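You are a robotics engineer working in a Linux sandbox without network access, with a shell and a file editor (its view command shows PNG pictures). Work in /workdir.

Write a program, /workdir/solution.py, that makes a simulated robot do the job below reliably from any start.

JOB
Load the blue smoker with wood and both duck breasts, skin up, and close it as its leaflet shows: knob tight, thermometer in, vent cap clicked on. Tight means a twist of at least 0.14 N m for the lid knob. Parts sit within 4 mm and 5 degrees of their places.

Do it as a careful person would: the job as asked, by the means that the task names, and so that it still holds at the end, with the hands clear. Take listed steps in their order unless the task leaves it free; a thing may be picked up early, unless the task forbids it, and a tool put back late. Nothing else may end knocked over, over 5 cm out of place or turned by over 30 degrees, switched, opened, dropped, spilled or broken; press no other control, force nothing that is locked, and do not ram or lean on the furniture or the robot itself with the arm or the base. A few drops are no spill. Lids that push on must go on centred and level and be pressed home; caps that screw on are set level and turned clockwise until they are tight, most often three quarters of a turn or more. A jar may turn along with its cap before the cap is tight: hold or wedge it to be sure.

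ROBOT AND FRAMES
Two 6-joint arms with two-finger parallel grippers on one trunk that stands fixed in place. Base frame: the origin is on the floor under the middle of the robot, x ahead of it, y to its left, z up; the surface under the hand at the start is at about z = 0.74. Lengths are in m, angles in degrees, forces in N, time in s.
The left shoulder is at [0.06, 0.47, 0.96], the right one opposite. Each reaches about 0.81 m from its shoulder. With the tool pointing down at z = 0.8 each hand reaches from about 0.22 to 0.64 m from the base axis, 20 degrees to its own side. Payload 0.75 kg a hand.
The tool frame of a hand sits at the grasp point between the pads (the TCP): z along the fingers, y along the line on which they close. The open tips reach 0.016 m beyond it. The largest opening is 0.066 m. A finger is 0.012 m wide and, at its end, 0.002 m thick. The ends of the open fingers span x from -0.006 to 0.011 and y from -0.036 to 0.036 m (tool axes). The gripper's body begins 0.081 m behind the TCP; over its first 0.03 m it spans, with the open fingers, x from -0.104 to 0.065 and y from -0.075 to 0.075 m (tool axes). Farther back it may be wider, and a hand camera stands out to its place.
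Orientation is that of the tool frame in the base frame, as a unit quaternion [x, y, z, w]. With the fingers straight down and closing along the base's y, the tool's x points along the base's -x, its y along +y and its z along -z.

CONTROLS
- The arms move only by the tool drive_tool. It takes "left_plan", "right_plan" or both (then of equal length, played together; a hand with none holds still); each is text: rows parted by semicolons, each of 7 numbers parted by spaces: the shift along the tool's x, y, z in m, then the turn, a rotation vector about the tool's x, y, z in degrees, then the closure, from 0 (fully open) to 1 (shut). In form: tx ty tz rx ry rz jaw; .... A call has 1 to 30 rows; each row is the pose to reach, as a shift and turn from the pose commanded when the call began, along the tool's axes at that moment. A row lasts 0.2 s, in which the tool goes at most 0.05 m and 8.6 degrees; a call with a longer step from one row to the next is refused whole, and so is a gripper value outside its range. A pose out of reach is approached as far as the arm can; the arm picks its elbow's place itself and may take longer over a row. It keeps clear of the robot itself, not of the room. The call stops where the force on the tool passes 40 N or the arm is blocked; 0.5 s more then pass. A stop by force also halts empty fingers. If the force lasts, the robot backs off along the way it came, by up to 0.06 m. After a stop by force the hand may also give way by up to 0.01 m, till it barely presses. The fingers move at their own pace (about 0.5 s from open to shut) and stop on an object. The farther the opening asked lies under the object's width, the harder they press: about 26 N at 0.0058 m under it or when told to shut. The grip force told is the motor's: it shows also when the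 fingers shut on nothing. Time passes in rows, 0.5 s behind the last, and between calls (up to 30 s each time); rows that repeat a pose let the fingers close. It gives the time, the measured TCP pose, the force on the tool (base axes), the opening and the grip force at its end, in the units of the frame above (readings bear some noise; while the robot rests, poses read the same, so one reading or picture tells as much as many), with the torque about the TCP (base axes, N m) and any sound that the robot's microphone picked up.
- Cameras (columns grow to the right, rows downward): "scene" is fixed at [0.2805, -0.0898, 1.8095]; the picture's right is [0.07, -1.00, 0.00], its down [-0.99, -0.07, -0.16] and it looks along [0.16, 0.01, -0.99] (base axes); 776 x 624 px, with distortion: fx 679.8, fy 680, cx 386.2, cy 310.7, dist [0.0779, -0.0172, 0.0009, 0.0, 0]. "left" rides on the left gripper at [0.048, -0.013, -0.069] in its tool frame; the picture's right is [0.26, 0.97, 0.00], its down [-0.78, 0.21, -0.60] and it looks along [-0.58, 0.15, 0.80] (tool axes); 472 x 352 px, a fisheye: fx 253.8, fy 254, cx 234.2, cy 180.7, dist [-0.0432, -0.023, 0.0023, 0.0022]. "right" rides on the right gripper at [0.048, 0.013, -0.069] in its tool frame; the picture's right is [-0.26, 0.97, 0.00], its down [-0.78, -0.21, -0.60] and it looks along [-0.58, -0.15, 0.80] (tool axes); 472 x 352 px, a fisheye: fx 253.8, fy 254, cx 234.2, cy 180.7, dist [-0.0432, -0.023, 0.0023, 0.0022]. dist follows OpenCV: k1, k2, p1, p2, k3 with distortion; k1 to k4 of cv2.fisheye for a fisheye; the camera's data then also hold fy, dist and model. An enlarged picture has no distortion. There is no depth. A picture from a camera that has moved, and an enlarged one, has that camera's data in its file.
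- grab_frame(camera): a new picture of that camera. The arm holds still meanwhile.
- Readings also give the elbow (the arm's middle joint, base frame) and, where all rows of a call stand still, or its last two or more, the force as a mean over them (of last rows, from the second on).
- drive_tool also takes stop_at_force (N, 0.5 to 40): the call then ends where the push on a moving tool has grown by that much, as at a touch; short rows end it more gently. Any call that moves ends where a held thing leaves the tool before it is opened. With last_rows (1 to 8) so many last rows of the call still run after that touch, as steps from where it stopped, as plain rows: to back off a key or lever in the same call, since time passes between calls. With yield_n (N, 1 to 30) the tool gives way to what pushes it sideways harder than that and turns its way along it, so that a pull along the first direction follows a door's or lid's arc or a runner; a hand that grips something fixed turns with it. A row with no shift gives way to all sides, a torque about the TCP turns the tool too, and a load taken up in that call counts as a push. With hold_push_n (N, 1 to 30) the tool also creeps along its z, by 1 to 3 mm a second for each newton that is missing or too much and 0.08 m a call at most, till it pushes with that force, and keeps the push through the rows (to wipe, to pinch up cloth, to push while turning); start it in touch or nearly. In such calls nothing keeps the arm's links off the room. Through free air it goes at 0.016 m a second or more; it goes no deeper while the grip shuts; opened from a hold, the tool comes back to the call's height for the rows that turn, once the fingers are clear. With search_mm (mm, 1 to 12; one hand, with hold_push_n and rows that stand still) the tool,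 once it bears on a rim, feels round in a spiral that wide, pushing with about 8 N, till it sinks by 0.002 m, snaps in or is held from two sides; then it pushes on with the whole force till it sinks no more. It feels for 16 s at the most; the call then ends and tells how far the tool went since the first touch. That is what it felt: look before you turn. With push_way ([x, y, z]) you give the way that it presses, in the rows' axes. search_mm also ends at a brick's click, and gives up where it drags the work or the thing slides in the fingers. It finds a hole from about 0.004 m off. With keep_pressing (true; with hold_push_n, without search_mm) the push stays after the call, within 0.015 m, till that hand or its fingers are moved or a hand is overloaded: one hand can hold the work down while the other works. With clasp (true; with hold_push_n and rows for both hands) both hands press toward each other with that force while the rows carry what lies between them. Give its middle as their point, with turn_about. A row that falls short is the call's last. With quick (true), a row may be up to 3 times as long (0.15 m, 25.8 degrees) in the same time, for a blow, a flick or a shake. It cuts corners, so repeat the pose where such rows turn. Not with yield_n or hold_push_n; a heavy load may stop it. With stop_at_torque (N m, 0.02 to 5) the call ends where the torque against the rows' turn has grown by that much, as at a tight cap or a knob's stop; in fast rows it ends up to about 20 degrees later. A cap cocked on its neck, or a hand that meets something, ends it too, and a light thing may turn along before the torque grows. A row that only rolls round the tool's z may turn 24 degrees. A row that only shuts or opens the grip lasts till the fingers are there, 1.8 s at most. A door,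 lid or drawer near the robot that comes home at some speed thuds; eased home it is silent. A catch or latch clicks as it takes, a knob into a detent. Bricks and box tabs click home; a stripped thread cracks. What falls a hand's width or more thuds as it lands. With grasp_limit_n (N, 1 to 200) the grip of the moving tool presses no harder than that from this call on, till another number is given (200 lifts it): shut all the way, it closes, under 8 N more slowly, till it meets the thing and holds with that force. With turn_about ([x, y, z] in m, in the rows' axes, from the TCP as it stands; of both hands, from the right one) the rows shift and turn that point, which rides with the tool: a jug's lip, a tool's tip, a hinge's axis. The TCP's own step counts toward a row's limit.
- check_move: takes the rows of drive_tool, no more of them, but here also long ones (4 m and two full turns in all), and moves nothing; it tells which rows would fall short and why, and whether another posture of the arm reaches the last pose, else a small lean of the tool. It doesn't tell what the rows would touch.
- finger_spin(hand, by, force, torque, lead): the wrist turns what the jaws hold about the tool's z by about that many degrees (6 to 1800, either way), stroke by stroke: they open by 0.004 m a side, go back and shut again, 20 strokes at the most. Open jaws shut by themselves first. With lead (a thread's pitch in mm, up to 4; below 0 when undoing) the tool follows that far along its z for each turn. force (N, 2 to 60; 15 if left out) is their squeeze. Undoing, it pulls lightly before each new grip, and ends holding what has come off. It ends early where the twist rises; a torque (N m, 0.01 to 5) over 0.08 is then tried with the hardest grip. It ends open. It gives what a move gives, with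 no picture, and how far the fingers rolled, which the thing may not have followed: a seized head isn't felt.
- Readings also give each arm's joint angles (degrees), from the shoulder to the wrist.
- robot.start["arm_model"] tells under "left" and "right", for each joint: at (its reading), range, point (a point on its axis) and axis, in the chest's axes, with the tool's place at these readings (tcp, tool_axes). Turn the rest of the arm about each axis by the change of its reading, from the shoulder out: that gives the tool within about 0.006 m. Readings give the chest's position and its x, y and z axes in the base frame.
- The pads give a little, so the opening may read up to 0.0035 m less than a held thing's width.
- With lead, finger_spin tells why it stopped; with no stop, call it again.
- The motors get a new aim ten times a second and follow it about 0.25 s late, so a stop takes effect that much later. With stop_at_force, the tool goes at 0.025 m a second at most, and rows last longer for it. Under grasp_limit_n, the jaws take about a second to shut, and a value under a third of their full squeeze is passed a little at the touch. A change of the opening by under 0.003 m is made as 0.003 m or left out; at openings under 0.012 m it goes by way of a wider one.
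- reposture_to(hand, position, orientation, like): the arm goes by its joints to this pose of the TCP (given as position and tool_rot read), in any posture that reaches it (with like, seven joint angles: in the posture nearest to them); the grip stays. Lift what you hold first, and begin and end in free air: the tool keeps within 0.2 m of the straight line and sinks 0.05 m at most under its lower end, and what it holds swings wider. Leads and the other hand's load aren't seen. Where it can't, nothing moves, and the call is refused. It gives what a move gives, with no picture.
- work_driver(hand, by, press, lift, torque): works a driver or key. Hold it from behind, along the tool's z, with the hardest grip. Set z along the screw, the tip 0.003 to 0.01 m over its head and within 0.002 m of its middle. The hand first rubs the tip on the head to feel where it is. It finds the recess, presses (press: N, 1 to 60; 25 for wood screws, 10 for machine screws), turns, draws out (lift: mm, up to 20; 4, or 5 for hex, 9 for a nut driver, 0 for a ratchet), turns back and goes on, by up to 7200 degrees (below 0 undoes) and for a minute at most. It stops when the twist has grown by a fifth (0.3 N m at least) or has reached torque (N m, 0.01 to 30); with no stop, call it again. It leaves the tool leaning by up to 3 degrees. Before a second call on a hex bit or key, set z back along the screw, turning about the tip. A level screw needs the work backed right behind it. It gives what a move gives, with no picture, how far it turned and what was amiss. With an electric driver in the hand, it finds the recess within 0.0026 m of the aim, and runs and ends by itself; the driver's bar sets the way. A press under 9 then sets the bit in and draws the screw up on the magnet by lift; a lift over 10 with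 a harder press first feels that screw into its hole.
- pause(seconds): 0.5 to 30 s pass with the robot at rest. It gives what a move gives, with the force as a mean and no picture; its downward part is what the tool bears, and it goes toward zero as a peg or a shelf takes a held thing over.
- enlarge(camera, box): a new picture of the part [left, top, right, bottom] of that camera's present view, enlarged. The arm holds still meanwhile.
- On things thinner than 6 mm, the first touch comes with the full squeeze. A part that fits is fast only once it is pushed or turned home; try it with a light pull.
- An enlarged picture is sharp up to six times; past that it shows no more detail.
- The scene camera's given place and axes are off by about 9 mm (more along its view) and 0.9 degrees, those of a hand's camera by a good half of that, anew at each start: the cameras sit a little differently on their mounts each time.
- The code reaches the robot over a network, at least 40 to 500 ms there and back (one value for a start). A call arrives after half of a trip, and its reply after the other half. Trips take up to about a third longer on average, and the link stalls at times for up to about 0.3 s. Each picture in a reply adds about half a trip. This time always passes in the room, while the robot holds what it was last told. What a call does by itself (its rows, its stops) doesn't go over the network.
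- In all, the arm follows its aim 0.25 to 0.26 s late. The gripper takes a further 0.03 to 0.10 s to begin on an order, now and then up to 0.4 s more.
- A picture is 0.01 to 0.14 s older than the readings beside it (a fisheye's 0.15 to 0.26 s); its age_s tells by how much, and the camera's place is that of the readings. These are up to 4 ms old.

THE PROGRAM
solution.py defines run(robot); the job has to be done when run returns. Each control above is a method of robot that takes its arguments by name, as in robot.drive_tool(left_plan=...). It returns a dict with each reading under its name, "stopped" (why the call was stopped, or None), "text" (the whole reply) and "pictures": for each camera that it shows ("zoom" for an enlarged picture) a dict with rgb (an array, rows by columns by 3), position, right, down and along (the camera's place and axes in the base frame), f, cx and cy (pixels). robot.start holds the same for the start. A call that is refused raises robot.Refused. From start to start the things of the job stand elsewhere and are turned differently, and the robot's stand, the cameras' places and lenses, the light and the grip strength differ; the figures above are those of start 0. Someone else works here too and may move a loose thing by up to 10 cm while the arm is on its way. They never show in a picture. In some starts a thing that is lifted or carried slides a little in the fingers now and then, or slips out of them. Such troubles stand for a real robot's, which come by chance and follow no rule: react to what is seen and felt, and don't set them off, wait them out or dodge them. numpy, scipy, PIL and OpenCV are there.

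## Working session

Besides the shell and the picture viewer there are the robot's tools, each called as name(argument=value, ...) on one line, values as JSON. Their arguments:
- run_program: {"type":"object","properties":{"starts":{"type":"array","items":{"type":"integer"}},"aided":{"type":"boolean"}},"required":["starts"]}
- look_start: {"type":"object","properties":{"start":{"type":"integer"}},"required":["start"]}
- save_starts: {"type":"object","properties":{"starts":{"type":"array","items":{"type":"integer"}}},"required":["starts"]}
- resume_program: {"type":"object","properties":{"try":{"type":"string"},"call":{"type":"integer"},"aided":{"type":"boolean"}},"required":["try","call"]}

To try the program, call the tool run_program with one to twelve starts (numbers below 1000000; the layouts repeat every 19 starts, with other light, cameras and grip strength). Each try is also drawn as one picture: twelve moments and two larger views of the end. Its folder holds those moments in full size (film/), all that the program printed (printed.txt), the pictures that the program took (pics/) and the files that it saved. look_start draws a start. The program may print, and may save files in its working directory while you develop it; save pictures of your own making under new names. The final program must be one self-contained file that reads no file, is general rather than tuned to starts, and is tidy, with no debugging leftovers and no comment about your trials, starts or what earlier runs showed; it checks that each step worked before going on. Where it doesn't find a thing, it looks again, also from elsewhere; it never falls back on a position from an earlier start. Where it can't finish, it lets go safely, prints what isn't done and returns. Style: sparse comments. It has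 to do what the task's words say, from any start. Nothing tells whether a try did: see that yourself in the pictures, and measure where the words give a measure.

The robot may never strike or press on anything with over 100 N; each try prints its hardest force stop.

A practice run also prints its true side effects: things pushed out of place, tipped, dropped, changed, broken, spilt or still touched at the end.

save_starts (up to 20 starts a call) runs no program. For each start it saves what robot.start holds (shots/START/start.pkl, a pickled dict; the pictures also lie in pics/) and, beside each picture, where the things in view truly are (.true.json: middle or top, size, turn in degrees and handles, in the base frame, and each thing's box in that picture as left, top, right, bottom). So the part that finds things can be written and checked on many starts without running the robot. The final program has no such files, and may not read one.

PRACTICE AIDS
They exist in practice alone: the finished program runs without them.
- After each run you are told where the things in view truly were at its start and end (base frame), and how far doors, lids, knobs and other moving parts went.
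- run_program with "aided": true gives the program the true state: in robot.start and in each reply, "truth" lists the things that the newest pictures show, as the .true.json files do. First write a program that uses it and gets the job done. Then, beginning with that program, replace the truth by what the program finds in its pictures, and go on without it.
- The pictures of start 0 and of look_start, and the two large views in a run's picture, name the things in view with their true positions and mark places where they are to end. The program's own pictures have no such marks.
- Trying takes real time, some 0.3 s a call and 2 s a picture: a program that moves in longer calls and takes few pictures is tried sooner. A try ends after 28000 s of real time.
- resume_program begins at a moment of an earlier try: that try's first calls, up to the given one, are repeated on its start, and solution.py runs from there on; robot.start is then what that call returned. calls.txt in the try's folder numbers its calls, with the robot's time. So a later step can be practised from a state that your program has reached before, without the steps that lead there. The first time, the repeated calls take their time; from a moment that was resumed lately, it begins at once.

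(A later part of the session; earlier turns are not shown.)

```bash
cd /workdir; ls; wc -l src/*.py; cat src/i_hands.py
```

```text
dev
pics
runs
shots
solution.py
src
start0
   174 src/a_geometry.py
   123 src/b_camera.py
   203 src/c_models.py
   116 src/d_belief.py
   227 src/e_arm.py
   239 src/f_world.py
   385 src/g_survey.py
   159 src/h_plan.py
   260 src/i_hands.py
   446 src/k_job.py
     4 src/z_run.py
  2336 total


# ---------------------------------------------------------------- handling

WEIGHTS = {"pan": 12, "lid": 4.6, "guard": 1.8, "duck": 1.6, "stand": 1.3, "grid": 0.7}  # N
GRIPS = {"duck": 5, "cap": 3}  # N; anything else takes the full grip
DEPTHS = {"guard": 17, "grid": 15.5, "lid": 7, "knob": 8, "cap": 10.5, "thermometer": 34}  # from first touch to seat
RESTS = {"block": 7, "guard": 5, "duck": 7, "knob": 4.2, "cap": 5.2, "thermometer": 17}  # higher is not in the seat
LEVEL = {"grid": 3.2, "lid": 2.6}  # the most tilt in the seat
UNGUIDED, PEGS = ("block", "guard", "duck"), ("knob", "thermometer")


class Hands(Survey):
    """Taking, carrying, sliding and setting down."""

    def confirm(self, arm, thing):
        """Checks a thing from close by; if glare hides it time and again, the scene camera's word has to do."""
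        self.belief.blur(thing.name, [0.4, 0.4, 0, 0, 0, 0.4])
        if not self.look(arm, thing)[thing] and thing.misses < 2 and self.in_view(self.shot, thing) > 0.1:
            thing.misses += 1
            raise Trouble(f"the {thing.sort} is not where it was")

    def approach(self, arm, thing, hold):
        """Brings the open hand over a thing; returns what gives the tool pose at a height above the hold."""
        def aim(height=0.0):
            return raised(thing.place() @ hold.T, height)

        trace("GRASP", thing.name, arm.name, hold.note, thing.place()[:3, 3])  # DEV
        planned, arm.hold = thing.place(), hold
        arm.jump(arm.over(aim(), max(915, aim(90)[2, 3])))
        arm.open()
        self.look(arm)
        arm.jaw = 1 - hold.opening / OPEN
        for height in (55, 22):
            arm.go(aim(height))
            self.confirm(arm, thing)
            if norm(between(planned, thing.place())[:3 if thing.sort in ROUND else 6]) > 20:
                raise Trouble(f"the {thing.sort} stands otherwise than planned")
        return aim

    def enclose(self, arm, thing, hold):
        aim = self.approach(arm, thing, hold)
        arm.go(aim(7), 8)
        arm.settle(aim(7), 1.0)
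        if arm.creep(aim())[2] < -4.5:
            for other in HOLDS.get(thing.sort, []):
                other.cost += abs(other.T[:3, 1] @ hold.T[:3, 1])
            raise Trouble(f"the fingers meet something beside the {thing.sort}")
        arm.settle(aim())
        self.look(arm, thing); audit(self, thing, None); trace("  grasp miss", between(aim(), arm.place()))  # DEV

    def grip(self, arm, thing):
        most = arm.hold.width + (7 if thing.sort == "pan" else 3)
        arm.shut(GRIPS.get(thing.sort, 200))
        if arm.width > most and thing.sort in GRIPS:  # a light grip stalls if the fingertips rub on something
            arm.creep(raised(arm.place(), 2.5))
            arm.shut(GRIPS[thing.sort])
        if not arm.hold.least < arm.width < most:
            raise Trouble(f"the fingers closed to {arm.width:.0f} mm on the {thing.sort}")

    def grasp(self, arm, thing, hold):
        self.enclose(arm, thing, hold)
        self.grip(arm, thing)
        thing.origin, thing.misses = (thing.parent, self.belief[thing.name]), 0
        relative = inv(arm.place()) @ thing.place()
        relative[1, 3] -= apply(relative, hold.point)[1]
        thing.attach(arm, relative, [1.2, 1, 1.2, 1.5, 2, 1.5])
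        arm.held = thing

    def mislay(self, thing):
        """Notes that a thing has to be sought somewhere below where it was."""
        T = thing.place()
        floor = heights(apply(T, [thing.kind.middle]), self.layout(thing))[0]
        thing.attach(None, raised(T, floor - thing.kind.lowest(T)), [5] * 6)
        thing.lose()

    def let_go(self, arm, parent, z, shift=2.0, spin=2.0):
        thing, arm.held = arm.held, None
        if parent or tilt_of(thing.place()) < 10:
            thing.rest(parent, z, shift, spin)
        else:
            self.mislay(thing)
        arm.relax()
        arm.open(arm.hold.release)
        ways = [raised(arm.place(), height) for height in (50, 35, 20)]
        arm.go(next((T for T in ways if arm.joints_for(T) is not None), ways[-1]), 12)
        if thing.found:
            self.look(arm, thing)
            audit(self, thing, thing.parent)  # DEV

    def check_load(self, arm, *things):
        """Looks at how the held thing sits, and at some other things."""
        thing = arm.held
        if arm.width < arm.hold.least:
            raise Trouble(f"the {thing.sort} slipped out")
        self.belief.blur(thing.name, [0.25, 0.1, 0.25, 0.3, 0.5, 0.2])
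        shares = self.look(arm, *things)
        if things and thing.kind.size.max() > 100:
            audit(self, thing, things[0])  # DEV
            for other, share in self.look_from_above(thing, *things).items():
                shares[other] += share
        for other in things:
            if not shares[other] and self.in_view(self.shot, other) > 0.3:
                other.misses += 1
                raise Trouble(f"the {other.sort} is not where it was")
        if things and not shares[thing] and not thing.by_feel:  # it gets one fresh grip
            thing.by_feel = True
            raise Trouble(f"the {thing.sort} is not seen in the hand")
        return shares[thing]

    def carry(self, arm, goal, margin):
        """Takes the held thing to a tool pose, as low as what stands on the way allows."""
        thing, start = arm.held, arm.place()
        layout, hand = self.layout(thing), hand_body(round(arm.width))

        def is_clear(tool):
            T = tool @ self.belief[thing.name]
            points = apply(T, thing.kind.wire)
            return (clearance(thing.kind, T, layout, margin) >= margin and clearance(hand, tool, layout, 14) >= 14
                    and (points[:, 2].min() > TABLE + 50 or self.room_at(points) > 15))

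        for z in max(start[2, 3], goal[2, 3]) + np.arange(0, 150, 12):
            path = arm.path(at_height(start, z), at_height(goal, z))
            if path and all(is_clear(arm.place(q)) for q in path):
                if z > start[2, 3] + 2:
                    arm.go(at_height(start, z), 15)
                arm.go(at_height(goal, z), 20)
                if z > goal[2, 3] + 2:
                    arm.go(goal, 12)
                return
        raise Trouble(f"there is no way for the {thing.sort}")

    def hover(self, arm, aim, parent, height, via=()):
        """Lifts the held thing and brings it over its place, by way of some points as far as they are in reach."""
        thing = arm.held
        arm.load = -WEIGHTS.get(thing.sort, 0) * EZ
        arm.go(raised(arm.place(), 22), 8)
        margin = 14 if self.check_load(arm) else 35
        for point in via:
            stop = nudge(aim(height), np.r_[point - (aim() @ self.belief[thing.name])[:2, 3], np.zeros(4)])
            if strain(arm, stop) < np.inf:
                self.carry(arm, stop, margin)
        self.carry(arm, aim(height), margin)
        if parent:
            self.belief.blur(parent.blocks[-1], [0.4, 0.4, 0, 0, 0, 0.2])
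        for _ in range(3):
            self.check_load(arm, *[parent] * bool(parent))
            audit(self, thing, parent)  # DEV
            miss = between(arm.place(), aim(height))
            if norm(miss[:2]) < 2.5 and norm(miss[3:]) < 1.5:
                break
            arm.go(aim(height), 8)

    def line_up(self, arm, aim, parent, height):
        """Brings the held thing closely over its place."""
        foot = self.belief[arm.held.name][:3, 3]
        if norm((aim(height) - arm.place())[:3, 3]) > 5:
            arm.go(aim(height), 10)
        for _ in range(3):
            arm.settle(aim(height), point=foot)
            self.check_load(arm, parent)
            audit(self, arm.held, parent)  # DEV
            if norm(between(arm.place() @ pose(foot), aim(height) @ pose(foot))[[0, 1, 5]]) < 0.9:
                break

    def lower(self, arm, aim, height, stir=0.0, end=-2.5):
        """Sets the held thing down from a height above its place, feeling for it; tells how high it came to rest."""
        foot = self.belief[arm.held.name][:3, 3]
        if stir:
            arm.creep(aim(height - 3), foot, learn=False)
            height -= 11
            miss = arm.creep(aim(height), foot, stir, learn=False)
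            trace("  stirred to", round(height, 1), "miss", miss)  # DEV
            if miss[2] < -4:
                return height - miss[2]
        levels, step = np.linspace(height, end, int((height - end) / 6 + 2.6), retstep=True)
        rest = np.inf
        for height in levels[1:]:
            last, rest = rest, height - arm.creep(aim(height), foot, learn=False)[2]
            trace("  lowered to", round(height, 1), "rest", round(rest, 1), between(arm.place() @ pose(foot), aim(height) @ pose(foot)))  # DEV
            if rest > height + 4 and rest > last + 0.6 * step:
                break
        return rest

    def seat(self, arm, aim, parent):
        """Lowers the held thing into its seat, feeling for the way in."""
        sort = arm.held.sort
        depth, peg = DEPTHS.get(sort, 0), sort in PEGS
        gap = depth + 4.5 + peg if depth else 7
        if sort == "guard":  # its skirts have to pass the ledges first
            self.line_up(arm, aim, parent, 48)
            self.lower(arm, aim, 48, end=gap + 2)
        for stir in (2, 3.5, 2.5, 4.5, 3):
            self.line_up(arm, aim, parent, gap)
            rest = self.lower(arm, aim, gap, stir * (sort not in PEGS + UNGUIDED))
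            trace("REST", sort, rest)  # DEV
            if peg and rest > 3:
                arm.press(6, **{"search_mm": 4} if rest > depth - 5 - depth / 10 else {})
                rest = (arm.place() - aim())[2, 3]
                trace("REST after search", rest)  # DEV
            if sort in LEVEL and rest < 5.5:
                self.belief.blur(arm.held.name, [2] * 6)
                self.look(arm)
                trace("LEVEL", sort, round(rest, 1), turn_of(arm.held.place())[:2], round(tilt_of(arm.held.place()), 1)); audit(self, arm.held, parent)  # DEV
                if rest < 4.8 and tilt_of(arm.held.place()) < LEVEL[sort] - 0.4 * rest:
                    return
            elif rest < RESTS.get(sort, 0):
                if sort in UNGUIDED:
                    self.line_up(arm, aim, parent, max(rest, 0) + 0.5)
                return
            self.belief.blur(parent.blocks[-1], [1, 1, 0, 0, 0, 0.5])
        raise Trouble(f"the {sort} does not go into its seat")

    def put(self, arm, parent, goal, via=()):
        """Carries the held thing to a pose on the table or on another thing and lets it go there."""
        thing = arm.held

        def aim(above=0.0):
            return raised((parent.place() @ goal if parent else goal) @ inv(self.belief[thing.name]), above)

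        miss = between(arm.place(), aim())
        if parent and thing.sort in UNGUIDED and norm(miss[:3]) < 9 and norm(miss[3:]) < 12:
            self.check_load(arm, parent)
            self.line_up(arm, aim, parent, 2)
        elif parent:
            self.hover(arm, aim, parent, max(parent.kind.size[2] + 15 - goal[2, 3], 20))
            self.seat(arm, aim, parent)
        else:
            self.hover(arm, aim, None, 22, via)
            self.lower(arm, aim, 22)
        self.let_go(arm, parent, goal[2, 3])

    def set_aside(self, thing, plan, via=()):
        _, arm, hold, goal = plan
        self.grasp(arm, thing, hold)
        self.put(arm, None, goal, via)

    def drag(self, thing, choices, goal):
        plan = plan_drag(self.arms, thing, choices, goal, self.layout(thing))
        if not plan:
            raise Trouble(f"no hand can slide the {thing.sort}")
        arm, hold, end = plan
        self.grasp(arm, thing, hold)
        aim = end @ inv(self.belief[thing.name])
        arm.load = unit(arm.place()[:3, 3] - aim[:3, 3]) * WEIGHTS[thing.sort]
        with suppress(Trouble):
            way = between(arm.place(), aim)
            if norm(way[:2]) > 40:
                arm.go(nudge(aim, -way * 25 / norm(way[:2])), 10)
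            arm.go(aim, 6)
        self.let_go(arm, None, TABLE, 5, 4)

    def shove(self, thing, arm, hold, end, beyond=3):
        """Slides a light thing with the fingers behind it, aiming beyond the end since the arm trails."""
        aim = self.approach(arm, thing, hold)
        arm.go(aim(), 6)
        arm.go(pose(beyond * unit((end - thing.place())[:3, 3])) @ end @ hold.T, 4)
        thing.attach(None, end, [3, 3, 0.3, 0.2, 0.2, 5])
        arm.go(arm.over(arm.place(), TABLE + 120), 10)
        self.look(arm, thing)
```

```bash
cd /workdir; cat src/k_job.py src/z_run.py
```

```text
# ---------------------------------------------------------------- making room

TURNS = {"block": (0, 180), "guard": (0, 180), "grid": (0, 180), "knob": range(0, 360, 45), "cap": range(0, 360, 45)}
RIGHTING, FLIPPING = 74, 115  # as far as a hand can tip over next to the table, or with a breast on end


def seats(slot, base, near=None):
    """The poses that fill a slot of a bearer at base, or only the one nearest to a pose."""
    sort, _, y, z = slot
    poses = [base @ flat(0, y, yaw, z) for yaw in TURNS.get(sort, (0,))]
    return poses if near is None else [min(poses, key=lambda T: norm(between(near, T)))]


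def all_ways(kind, R, spot):
    return [kind.lying(rz(yaw) @ R, *spot[:3, 3]) for yaw in range(0, 360, 30)]


def righted(thing, T, spot):
    """The poses on a spot in which a thing tipped as at T is turned as far toward upright as a hand can."""
    if thing.sort == "duck":
        turns = [angle * T[:3, 1] for angle in (-FLIPPING, FLIPPING)]
    elif tilt_of(T) > 150:
        turns = [RIGHTING * T[:3, :3] @ rz(a)[:, 0] for a in range(0, 360, 45)]
    else:
        turns = [min(RIGHTING, tilt_of(T)) * unit(np.cross(T[:3, 2], EZ))]
    return [U for vector in turns for U in all_ways(thing.kind, turn(vector) @ T[:3, :3], spot)]


class Bench(Hands):
    """The pan is too heavy to lift and too far off to load, so it is slid nearer through a cleared lane."""

    bench = home = None

    def choose_bench(self):
        pan = self.things["pan"].place()
        board, grid = (apply(thing.place(), thing.kind.wire)[:, 1] for thing in map(self.things.get, ("board", "grid")))
        start = pan[1, 3]
        y = min(np.clip(grid.max() + 86, 0, 25), board.min() - 84)
        if y - 45 < start < y + 7 and start > -130:
            y = start
        self.bench = flat(298, y, -90)

    def lane(self):
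        (x, start), y = self.things["pan"].place()[:2, 3], self.bench[1, 3]
        return Body([box((x - 112, x + 112), (min(y - 80, start), max(y + 76, start + 1)), (TABLE, TABLE + 62)),
                     box((182, max(x, 415)), (y - 80, y + 76), (TABLE, TABLE + 62))]), np.eye(4)

    def delivery(self, thing, spot, layout):
        """What it will cost to bring a thing, or what it bears, from a spot into the smoker."""
        cost, smoker = 0, [(PLATFORM, np.eye(4)), (KINDS["pan"], self.bench)]
        for part in self.things.values():
            slots = [slot for slot in SLOTS if slot[0] == part.sort]
            if slots and part.rides(thing):
                base = raised(self.bench, 55 * (slots[0][1] == "lid"))
                plan = plan_move(self.arms, part.sort, spot @ inv(thing.place()) @ part.place(),
                                 seats(slots[0], base)[:3], layout + smoker, smoker)
                cost += plan[0] if plan else np.inf
        return cost

    def spots(self, thing, layout, rather_not=()):
        """Free spots on the table near the robot with what they cost, the best first."""
        here, found = thing.place(), []
        yaws = {"guard": (0, -90, 90, 180), "stand": (-90,), "grid": (-90, 90)}.get(thing.sort, (yaw_of(here),))
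        for x, y, yaw in itertools.product(range(215, 500 if is_tipped(here) else 440, 15), range(-500, 460, 15), yaws):
            spot = flat(x, y, yaw)
            outline = apply(spot, thing.kind.wire)
            cost = norm((spot - here)[:2, 3]) / 100 + abs(wrap(yaw - yaw_of(here))) / 90
            if outline[:, 0].min() > 200 and self.is_bare(outline):
                gap = min(body.gap_to(apply(inv(T), outline), 40) for body, T in layout)
                if gap > (8 if thing.sort == "guard" else 13):
                    cost += sum(3 * (body.gap_to(apply(inv(T), outline), 40) < 22) for body, T in rather_not)
                    found.append((cost + ((40 - gap) / 14) ** 2, spot))
        return sorted(found, key=lambda item: item[0])

    def hurdle(self, thing, spot, layout):
        """How high a thing has to be lifted on the straight way to a spot."""
        here = thing.place()
        foot = thing.kind.middle + patch(0, 0, 0, *thing.kind.size[:2] / 2 + 8)
        ends = [apply(T, foot) for T in (here, spot)]
        way = np.linspace(*ends, int(norm(spot[:2, 3] - here[:2, 3]) / 12) + 2)[1:].reshape(-1, 3)
        return max(0, heights(way[way[:, 0] > 185], layout).max() - thing.kind.lowest(here))

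    def plan_aside(self, thing, keep_free, movable=(), reserve=False):
        """The best plan to set a thing aside so that it can be fetched later, or None."""
        layout, best, limit = self.layout(thing, *movable), None, 40
        here = thing.place()
        if not (reserve or is_tipped(here) or plan_move(self.arms, thing.sort, here, [here], layout, layout, 80)):
            return None
        loose = [(other.kind, other.place()) for other in movable
                 if clearance(other.kind, other.place(), keep_free) > 12]
        spots = self.spots(thing, layout + keep_free, loose)
        if is_tipped(here):
            return self.plan_righting(thing, [spot for _, spot in spots[::5]], layout)
        for cost, spot in spots:
            if cost < limit:
                cost += self.hurdle(thing, spot, layout) / 4
            if cost < limit and clearance(thing.kind, spot, layout + keep_free) > 8:
                plan = plan_move(self.arms, thing.sort, None if reserve else here, [spot], layout, layout, limit - cost)
                total = cost + plan[0] + self.delivery(thing, spot, layout) if plan else np.inf
                if total < limit:
                    best, limit = plan, total - 1.5
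        return best

    def plan_righting(self, thing, spots, layout):
        """A plan that turns a tipped thing toward upright, or else lays it so that this can be done next."""
        def plan(start, goals):
            return plan_move(self.arms, thing.sort, start, goals, layout, layout, 25)

        T = thing.place()
        direct = thing.sort == "thermometer" and tilt_of(T) < 150  # it can only stand in the lid
        grommet = all_ways(thing.kind, np.eye(3), self.bench @ flat(0, GROMMET, 0, 69))
        plans = [plan(T, righted(thing, T, spot)) for spot in spots[:30] if not direct]
        if any(plans):
            return min(filter(None, plans), key=lambda option: option[0])
        for spot in spots:
            poses = all_ways(thing.kind, T[:3, :3], spot)
            if plan(T, poses):
                best = plan(T, [U for U in poses if plan(U, grommet if direct else righted(thing, U, spot))])
                if best:
                    return best
        return None

    def clear_lane(self):
        """Takes the next thing out of the pan's way; tells whether there was one."""
        pan, guard, grid = (self.things[name] for name in ("pan", "guard", "grid"))
        small = [thing for thing in self.known() if not thing.parent and not thing.slot
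                 and thing.kind.size.max() < (120 if thing.place()[2, 3] < TABLE + 4 else 100)]
        keep_free = [self.lane()]
        in_lane = [thing for thing in small + [grid, guard] if not thing.parent
                   and clearance(thing.kind, thing.place(), keep_free) < (-3 if thing is grid else 10)]
        if guard in in_lane:
            plan = self.plan_aside(guard, keep_free, small, True)
            if plan:
                keep_free.append((guard.kind, plan[3]))
        for thing in small + in_lane:
            if thing in in_lane or clearance(thing.kind, thing.place(), keep_free) < 10:
                plan = self.plan_aside(thing, keep_free[:1] if thing is guard else keep_free)
                if thing is guard and thing.place()[0, 3] > 500 and (not plan or plan[0] > 9):
                    self.drag(thing, BAR_ENDS, nudge(thing.place(), np.r_[-130, np.zeros(5)]))
                elif plan:
                    self.set_aside(thing, plan)
                elif not self.explored:
                    self.explore()
                else:
                    self.loosen([thing])
                return True
        for thing in small:
            if not is_tipped(thing.place()) and self.delivery(thing, thing.place(), self.layout(thing, pan)) == np.inf:
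                plan = self.plan_aside(thing, keep_free)
                if plan:
                    self.set_aside(thing, plan)
                    return True
        return False

    def fetch_pan(self):
        """Does the next step of bringing the pan to where the hands can load it; tells whether there was one."""
        pan = self.things["pan"]
        (x, y), far = pan.place()[:2, 3], pan.place()[0, 3] > 450
        if far or self.bench is None:
            self.choose_bench()
        goal = self.bench
        if x < goal[0, 3] + 20 and abs(y - goal[1, 3]) < 25 and abs(wrap(yaw_of(pan.place()) + 90)) < 15:
            return False
        if not self.clear_lane():
            if abs(y - goal[1, 3]) > (7 if far else 20):
                board, slant = self.things["board"], 0.15 * abs(y - goal[1, 3])
                nearest = min(x, apply(board.place(), board.kind.wire)[:, 0].max() + 118) if far else goal[0, 3]
                self.drag(pan, LONG_WALLS, flat(np.clip(nearest, x - slant, x + slant), goal[1, 3], -90))
            else:
                self.drag(pan, SHORT_WALLS[52 if self.things["grid"].slot else 42], goal)
        return True

    def stand_is_home(self, shift, spin):
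        if self.home is None:
            return True
        miss = between(self.things["stand"].place(), self.home)
        return norm(miss[:2]) < shift and abs(miss[5]) < spin

    def return_stand(self):
        """Carries the stand round the smoker toward where it stood, or shoves it the last bit that no grip allows.

        Tells whether it could be brought any nearer.
        """
        stand, pan = self.things["stand"], self.things["pan"]
        here, layout, home = stand.place(), self.layout(stand), self.home
        yaw = yaw_of(home) + np.clip(wrap(yaw_of(pan.place()) - yaw_of(home), 180), -22, 22)
        shifts = itertools.product(range(-60, 120, 4), range(-160, 161, 20))
        for shift in sorted(shifts, key=lambda shift: np.hypot(shift[0], 3 * shift[1])):
            spot = flat(*home[:2, 3] + shift, yaw)
            way = between(here, spot)
            if clearance(stand.kind, spot, layout) < 1 or norm(way) < 8:
                continue
            if -80 < way[0] < -6 and abs(way[1]) < 11 and abs(way[5]) < 12:
                plan = plan_drag(self.arms, stand, behind("stand", 90 if here[0, 1] < 0 else 270), spot, layout)
                if plan:
                    self.shove(stand, *plan, beyond=15)
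                    return True
            if stand.kind.gap(spot, pan.kind, pan.place(), 50) > 47:
                plan = plan_move(self.arms, "stand", here, [spot], layout, layout, 8)
                if plan:
                    side = pan.place()[1, 3] + np.clip(here[1, 3] - pan.place()[1, 3], -140, 140)
                    self.set_aside(stand, plan, [(T[0, 3], side) for T in (here, spot)])
                    return True
        return False

    def loosen(self, things):
        """Pushes one of some things straight along the table to where a hand can fetch it."""
        options = []
        for thing in things:
            here, layout = thing.place(), self.layout(thing)
            if thing.sort not in PUSHES or tilt_of(here) > 5 or here[2, 3] > TABLE + 2:
                continue
            for distance, heading in itertools.product((25, 50, 80), PUSHES[thing.sort][2]):
                track = [here @ pose(s * rz(heading)[:, 0]) for s in np.linspace(8, distance, 8)]
                if (all(clearance(thing.kind, T, layout) > 3 for T in track)
                        and self.room_at(apply(track[-1], thing.kind.wire)) > 5):
                    options.append((self.delivery(thing, track[-1], layout) + distance / 10, thing, heading, track[-1]))
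        for cost, thing, heading, goal in sorted(options, key=lambda option: option[0]):
            plan = cost < np.inf and plan_drag(self.arms, thing, behind(thing.sort, heading), goal, self.layout(thing))
            if plan:
                return self.shove(thing, *plan)
        raise Trouble(f"no hand can move the {things[0].sort}")

    def move_aside(self, things):
        """Brings one of some things to where a hand can fetch it."""
        for thing in things:
            plan = self.plan_aside(thing, [])
            if plan:
                return self.set_aside(thing, plan)
        return self.loosen(things)

    def free_hand(self, arm):
        """Puts down what a hand still holds: where it was, on a free spot or else right below."""
        thing = arm.held
        if thing:
            with suppress(Trouble):
                self.grip(arm, thing)
                self.put(arm, *thing.origin)
        if arm.held:
            with suppress(Trouble):
                self.grip(arm, thing)
                layout = self.layout(thing)
                for _, spot in self.spots(thing, layout):
                    T = spot @ arm.hold.T
                    if strain(arm, T) + crowding(T, arm.hold.release, thing.kind, spot, layout) < 6:
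                        self.put(arm, None, spot)
                        break
        if arm.held:
            with suppress(Trouble):
                while arm.width > arm.hold.least and arm.creep(raised(arm.place(), -8), learn=False)[2] > -5:
                    pass
            self.mislay(thing)
            arm.held = None
        if arm.jaw == 1:
            arm.open(max(arm.width + 7, arm.hold.release))


# ---------------------------------------------------------------- the job

class Job(Bench):
    latest, tight, presses, twists, returns = None, False, 0, 0, 0

    def open_slots(self):
        return [slot for slot in SLOTS if all(thing.slot != slot for thing in self.things.values())]

    def strays(self):
        """The things that lie in or on the smoker but not in their places."""
        pan = self.things["pan"]
        return [thing for thing in self.known() if not thing.slot and thing is not pan
                and (abs(apply(inv(pan.place()) @ thing.place(), thing.kind.middle)) < pan.kind.high + 200 * EZ).all()]

    def load(self, slot):
        """Brings the part that is easiest to fetch into a slot, or first to where a hand can fetch it."""
        bearer = self.things[slot[1]]
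        strays, plans = self.strays(), []
        parts = [thing for thing in strays or self.known() if thing.sort == slot[0] and not thing.slot]
        if strays:
            parts = sorted(parts, key=lambda thing: norm((thing.place() - seats(slot, bearer.place())[0])[:2, 3]))[:1]
        for thing in parts:
            goals = seats(slot, bearer.place(), thing.place() if thing.parent is bearer else None)
            if is_tipped(thing.place()):
                goals = [goals[0] @ pose(R=rz(a)) for a in range(0, 360, 30) if thing.sort == "thermometer"]
            layout, ribs = self.layout(thing), (RIBS, self.things["pan"].place())
            plan = plan_move(self.arms, thing.sort, thing.place(), goals, layout + [ribs], layout)
            if plan:
                plans.append((plan, thing))
        if not parts and not strays:
            for thing in self.things.values():
                thing.sought = False
            raise Trouble(f"the {slot[0]} is nowhere to be seen")
        if not plans:
            stand = self.things["stand"]
            return self.move_aside([stand if thing.rides(stand) else thing for thing in parts or strays])
        (_, arm, hold, goal), thing = min(plans, key=lambda item: item[0][0])
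        goal = inv(bearer.place()) @ goal
        self.grasp(arm, thing, hold)
        self.put(arm, bearer, goal)
        thing.slot, thing.tries, self.latest = slot, thing.tries + 1, thing.sort
        if thing.sort == "lid":  # it hides the pan, so it stands for the whole smoker from here on
            thing.rest(None, TABLE + slot[3], 1, 0.5)
            thing.kind = CLOSED
            bearer.attach(thing, flat(0, 0, 0, -slot[3]), [0.7, 0.7, 0.2, 0.1, 0.1, 0.4])

    def inspect(self):
        """Measures the parts last put in; one that is off its place has to be put in again."""
        root = self.things[self.things["pan"].blocks[-1]]
        parts = [thing for thing in self.known() if thing.sort == self.latest and thing.slot and thing is not root]
        shot = self.zoom(apply(root.place(), root.kind.wire), 25)
        self.belief.blur(root.name, [1.5, 1.5, 0, 0, 0, 0.7])
        self.locate(shot, self.scene_camera, ["scene"], root, 0.3)
        for thing in [thing for thing in parts if self.in_view(shot, thing) > 0.3]:
            self.belief.blur(thing.name, [2, 2, 0, 0, 0, 1.5])
            seen = self.locate(shot, self.scene_camera, ["scene"], thing, min(0.4, thing.wanted()))
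            T = self.belief[thing.name]
            shift = np.hypot(T[0, 3], T[1, 3] - thing.slot[2])
            spin = abs(wrap(yaw_of(T), 180)) * (thing.sort not in ROUND)
            trace("INSPECT", thing.name, round(seen, 2), T[:3, 3], round(shift, 1), round(spin, 1)); audit(self, thing, thing.parent)  # DEV
            if not seen or shift > min(3.6, 2.3 + 0.3 * thing.tries) or spin > min(4.5, 2.9 + 0.4 * thing.tries):
                print(f"The {thing.sort} is {shift:.1f} mm and {spin:.1f} degrees off its place.")
                thing.slot = None
                if not seen:
                    thing.lose()
        keep(shot)  # DEV

    def tighten(self):
        """Runs the knob down in long strokes, then turns it on in small steps until the twist is enough."""
        knob = self.things["knob"]
        knob.attach(knob.parent, flat(0, 0, 0, 42), [0.3, 0.3, 1.5, 0.2, 0.2, 1])
        arm, hold = plan_touch(self.arms, knob, KNOB_RIM, self.layout(knob))
        self.enclose(arm, knob, hold)
        arm.relax()
        for _ in range(9):
            arm.roll(-150 - arm.q[5], 20)
            self.grip(arm, knob)
            if not arm.roll(280, 10, stop_at_torque=0.1):
                trace("STROKE stop", arm.q[5], arm.twist())  # DEV
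                self.grip(arm, knob)
                for _ in range(15):
                    arm.roll(1.5, 2)
                    trace("  twist", round(arm.q[5], 1), round(arm.twist(), 2))  # DEV
                    if arm.twist() > 0.3:
                        self.tight = True
                        break
            arm.open(hold.opening)
            if self.tight:
                knob.rest(knob.parent, 40, 0.3, 1)
                self.arms[0].clicked = self.arms[1].clicked = False  # the next click will be the cap's
                return self.rise(arm, 930)
        raise Trouble("the knob does not get tight")

    def snapped(self):
        return any(arm.clicked for arm in self.arms)

    def snap(self):
        """Presses the cap home with the shut fingers."""
        cap = self.things["cap"]
        arm, hold = plan_touch(self.arms, cap, CAP_TOP, self.layout(cap))
        aim = self.approach(arm, cap, hold)
        arm.shut(200)
        arm.go(aim(5), 8)
        arm.settle(aim(5))
        arm.creep(aim(), learn=False)
        for force, deeper in ((10, 0), (16, 0), (23, 0), (30, 0), (30, 5), (30, 12)):
            arm.press(force)
            if deeper and not self.snapped():
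                with suppress(Stopped):
                    arm.open(7)
                    arm.creep(raised(arm.place(), -deeper), learn=False)
            if self.snapped():
                cap.rest(cap.parent, 40, 0.3, 1)
                break
        self.rise(arm, 930)

    def square_dial(self):
        """Turns the thermometer in its grommet until its dial reads the right way round."""
        dial = self.things["thermometer"]
        arm, hold = plan_touch(self.arms, dial, DIAL_RIM, self.layout(dial))
        self.enclose(arm, dial, hold)
        angle = yaw_of(self.belief[dial.name])
        arm.roll(np.clip(arm.q[5], -150 - min(angle, 0), 150 - max(angle, 0)) - arm.q[5], 20)
        self.grip(arm, dial)
        arm.roll(angle, 5, stop_at_torque=0.2)
        arm.open(hold.opening)
        self.belief.value[dial.name] = self.belief[dial.name] @ pose(R=rz(-angle))
        self.rise(arm, 930)

    def step(self):
        """Looks at the table and does what is next; tells whether there was anything to do."""
        for arm in self.arms:
            if not arm.calibrated:
                self.calibrate(arm)
        self.survey()
        if self.home is None and self.things["stand"].origin:
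            self.home = self.things["stand"].origin[1]
        if self.latest:
            self.inspect()
        slots = self.open_slots()
        save_state(self, slots[:1])  # DEV
        if not self.things["lid"].slot and self.fetch_pan():
            return True
        if self.things["knob"].slot and not self.tight:
            self.tighten()
        elif self.things["cap"].slot and self.presses < (1 if self.snapped() else 4):
            self.snap()
            self.presses += 1
        elif slots:
            self.load(slots[0])
        elif self.twists < 3 and abs(yaw_of(self.belief["thermometer"])) > 3.3:
            self.twists += 1
            self.square_dial()
        elif self.returns < 7 and not self.stand_is_home(45, 27):
            self.returns += 1
            return self.return_stand()
        else:
            return False
        return True

    def left_to_do(self):
        return ([f"put in the {slot[0]}" for slot in self.open_slots()]
                + ["tighten the knob"] * (not self.tight) + ["click the cap on"] * (not self.snapped())
                + ["put the stand back"] * (not self.stand_is_home(50, 30)))


def do_job(job):
    failures = 0
    for _ in range(80):
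        try:
            if not job.step():
                break
            failures = 0
        except Exception as trouble:
            print(f"Setback: {trouble}.")
            trace("!!!", trouble, "" if isinstance(trouble, Trouble) else "BUG " + __import__("traceback").format_exc())  # DEV
            failures += 1
            for arm in job.arms:
                if arm.hold and not arm.parked:
                    arm.hold.cost += 1.5
                with suppress(Exception):
                    job.free_hand(arm)
            if failures > 5:
                break
    with suppress(Exception):
        job.park_arms()
    print("Not done: " + ", ".join(job.left_to_do()) + "." if job.left_to_do() else "The smoker is loaded and closed.")


def run(robot):
    do_job(Job(robot))
```

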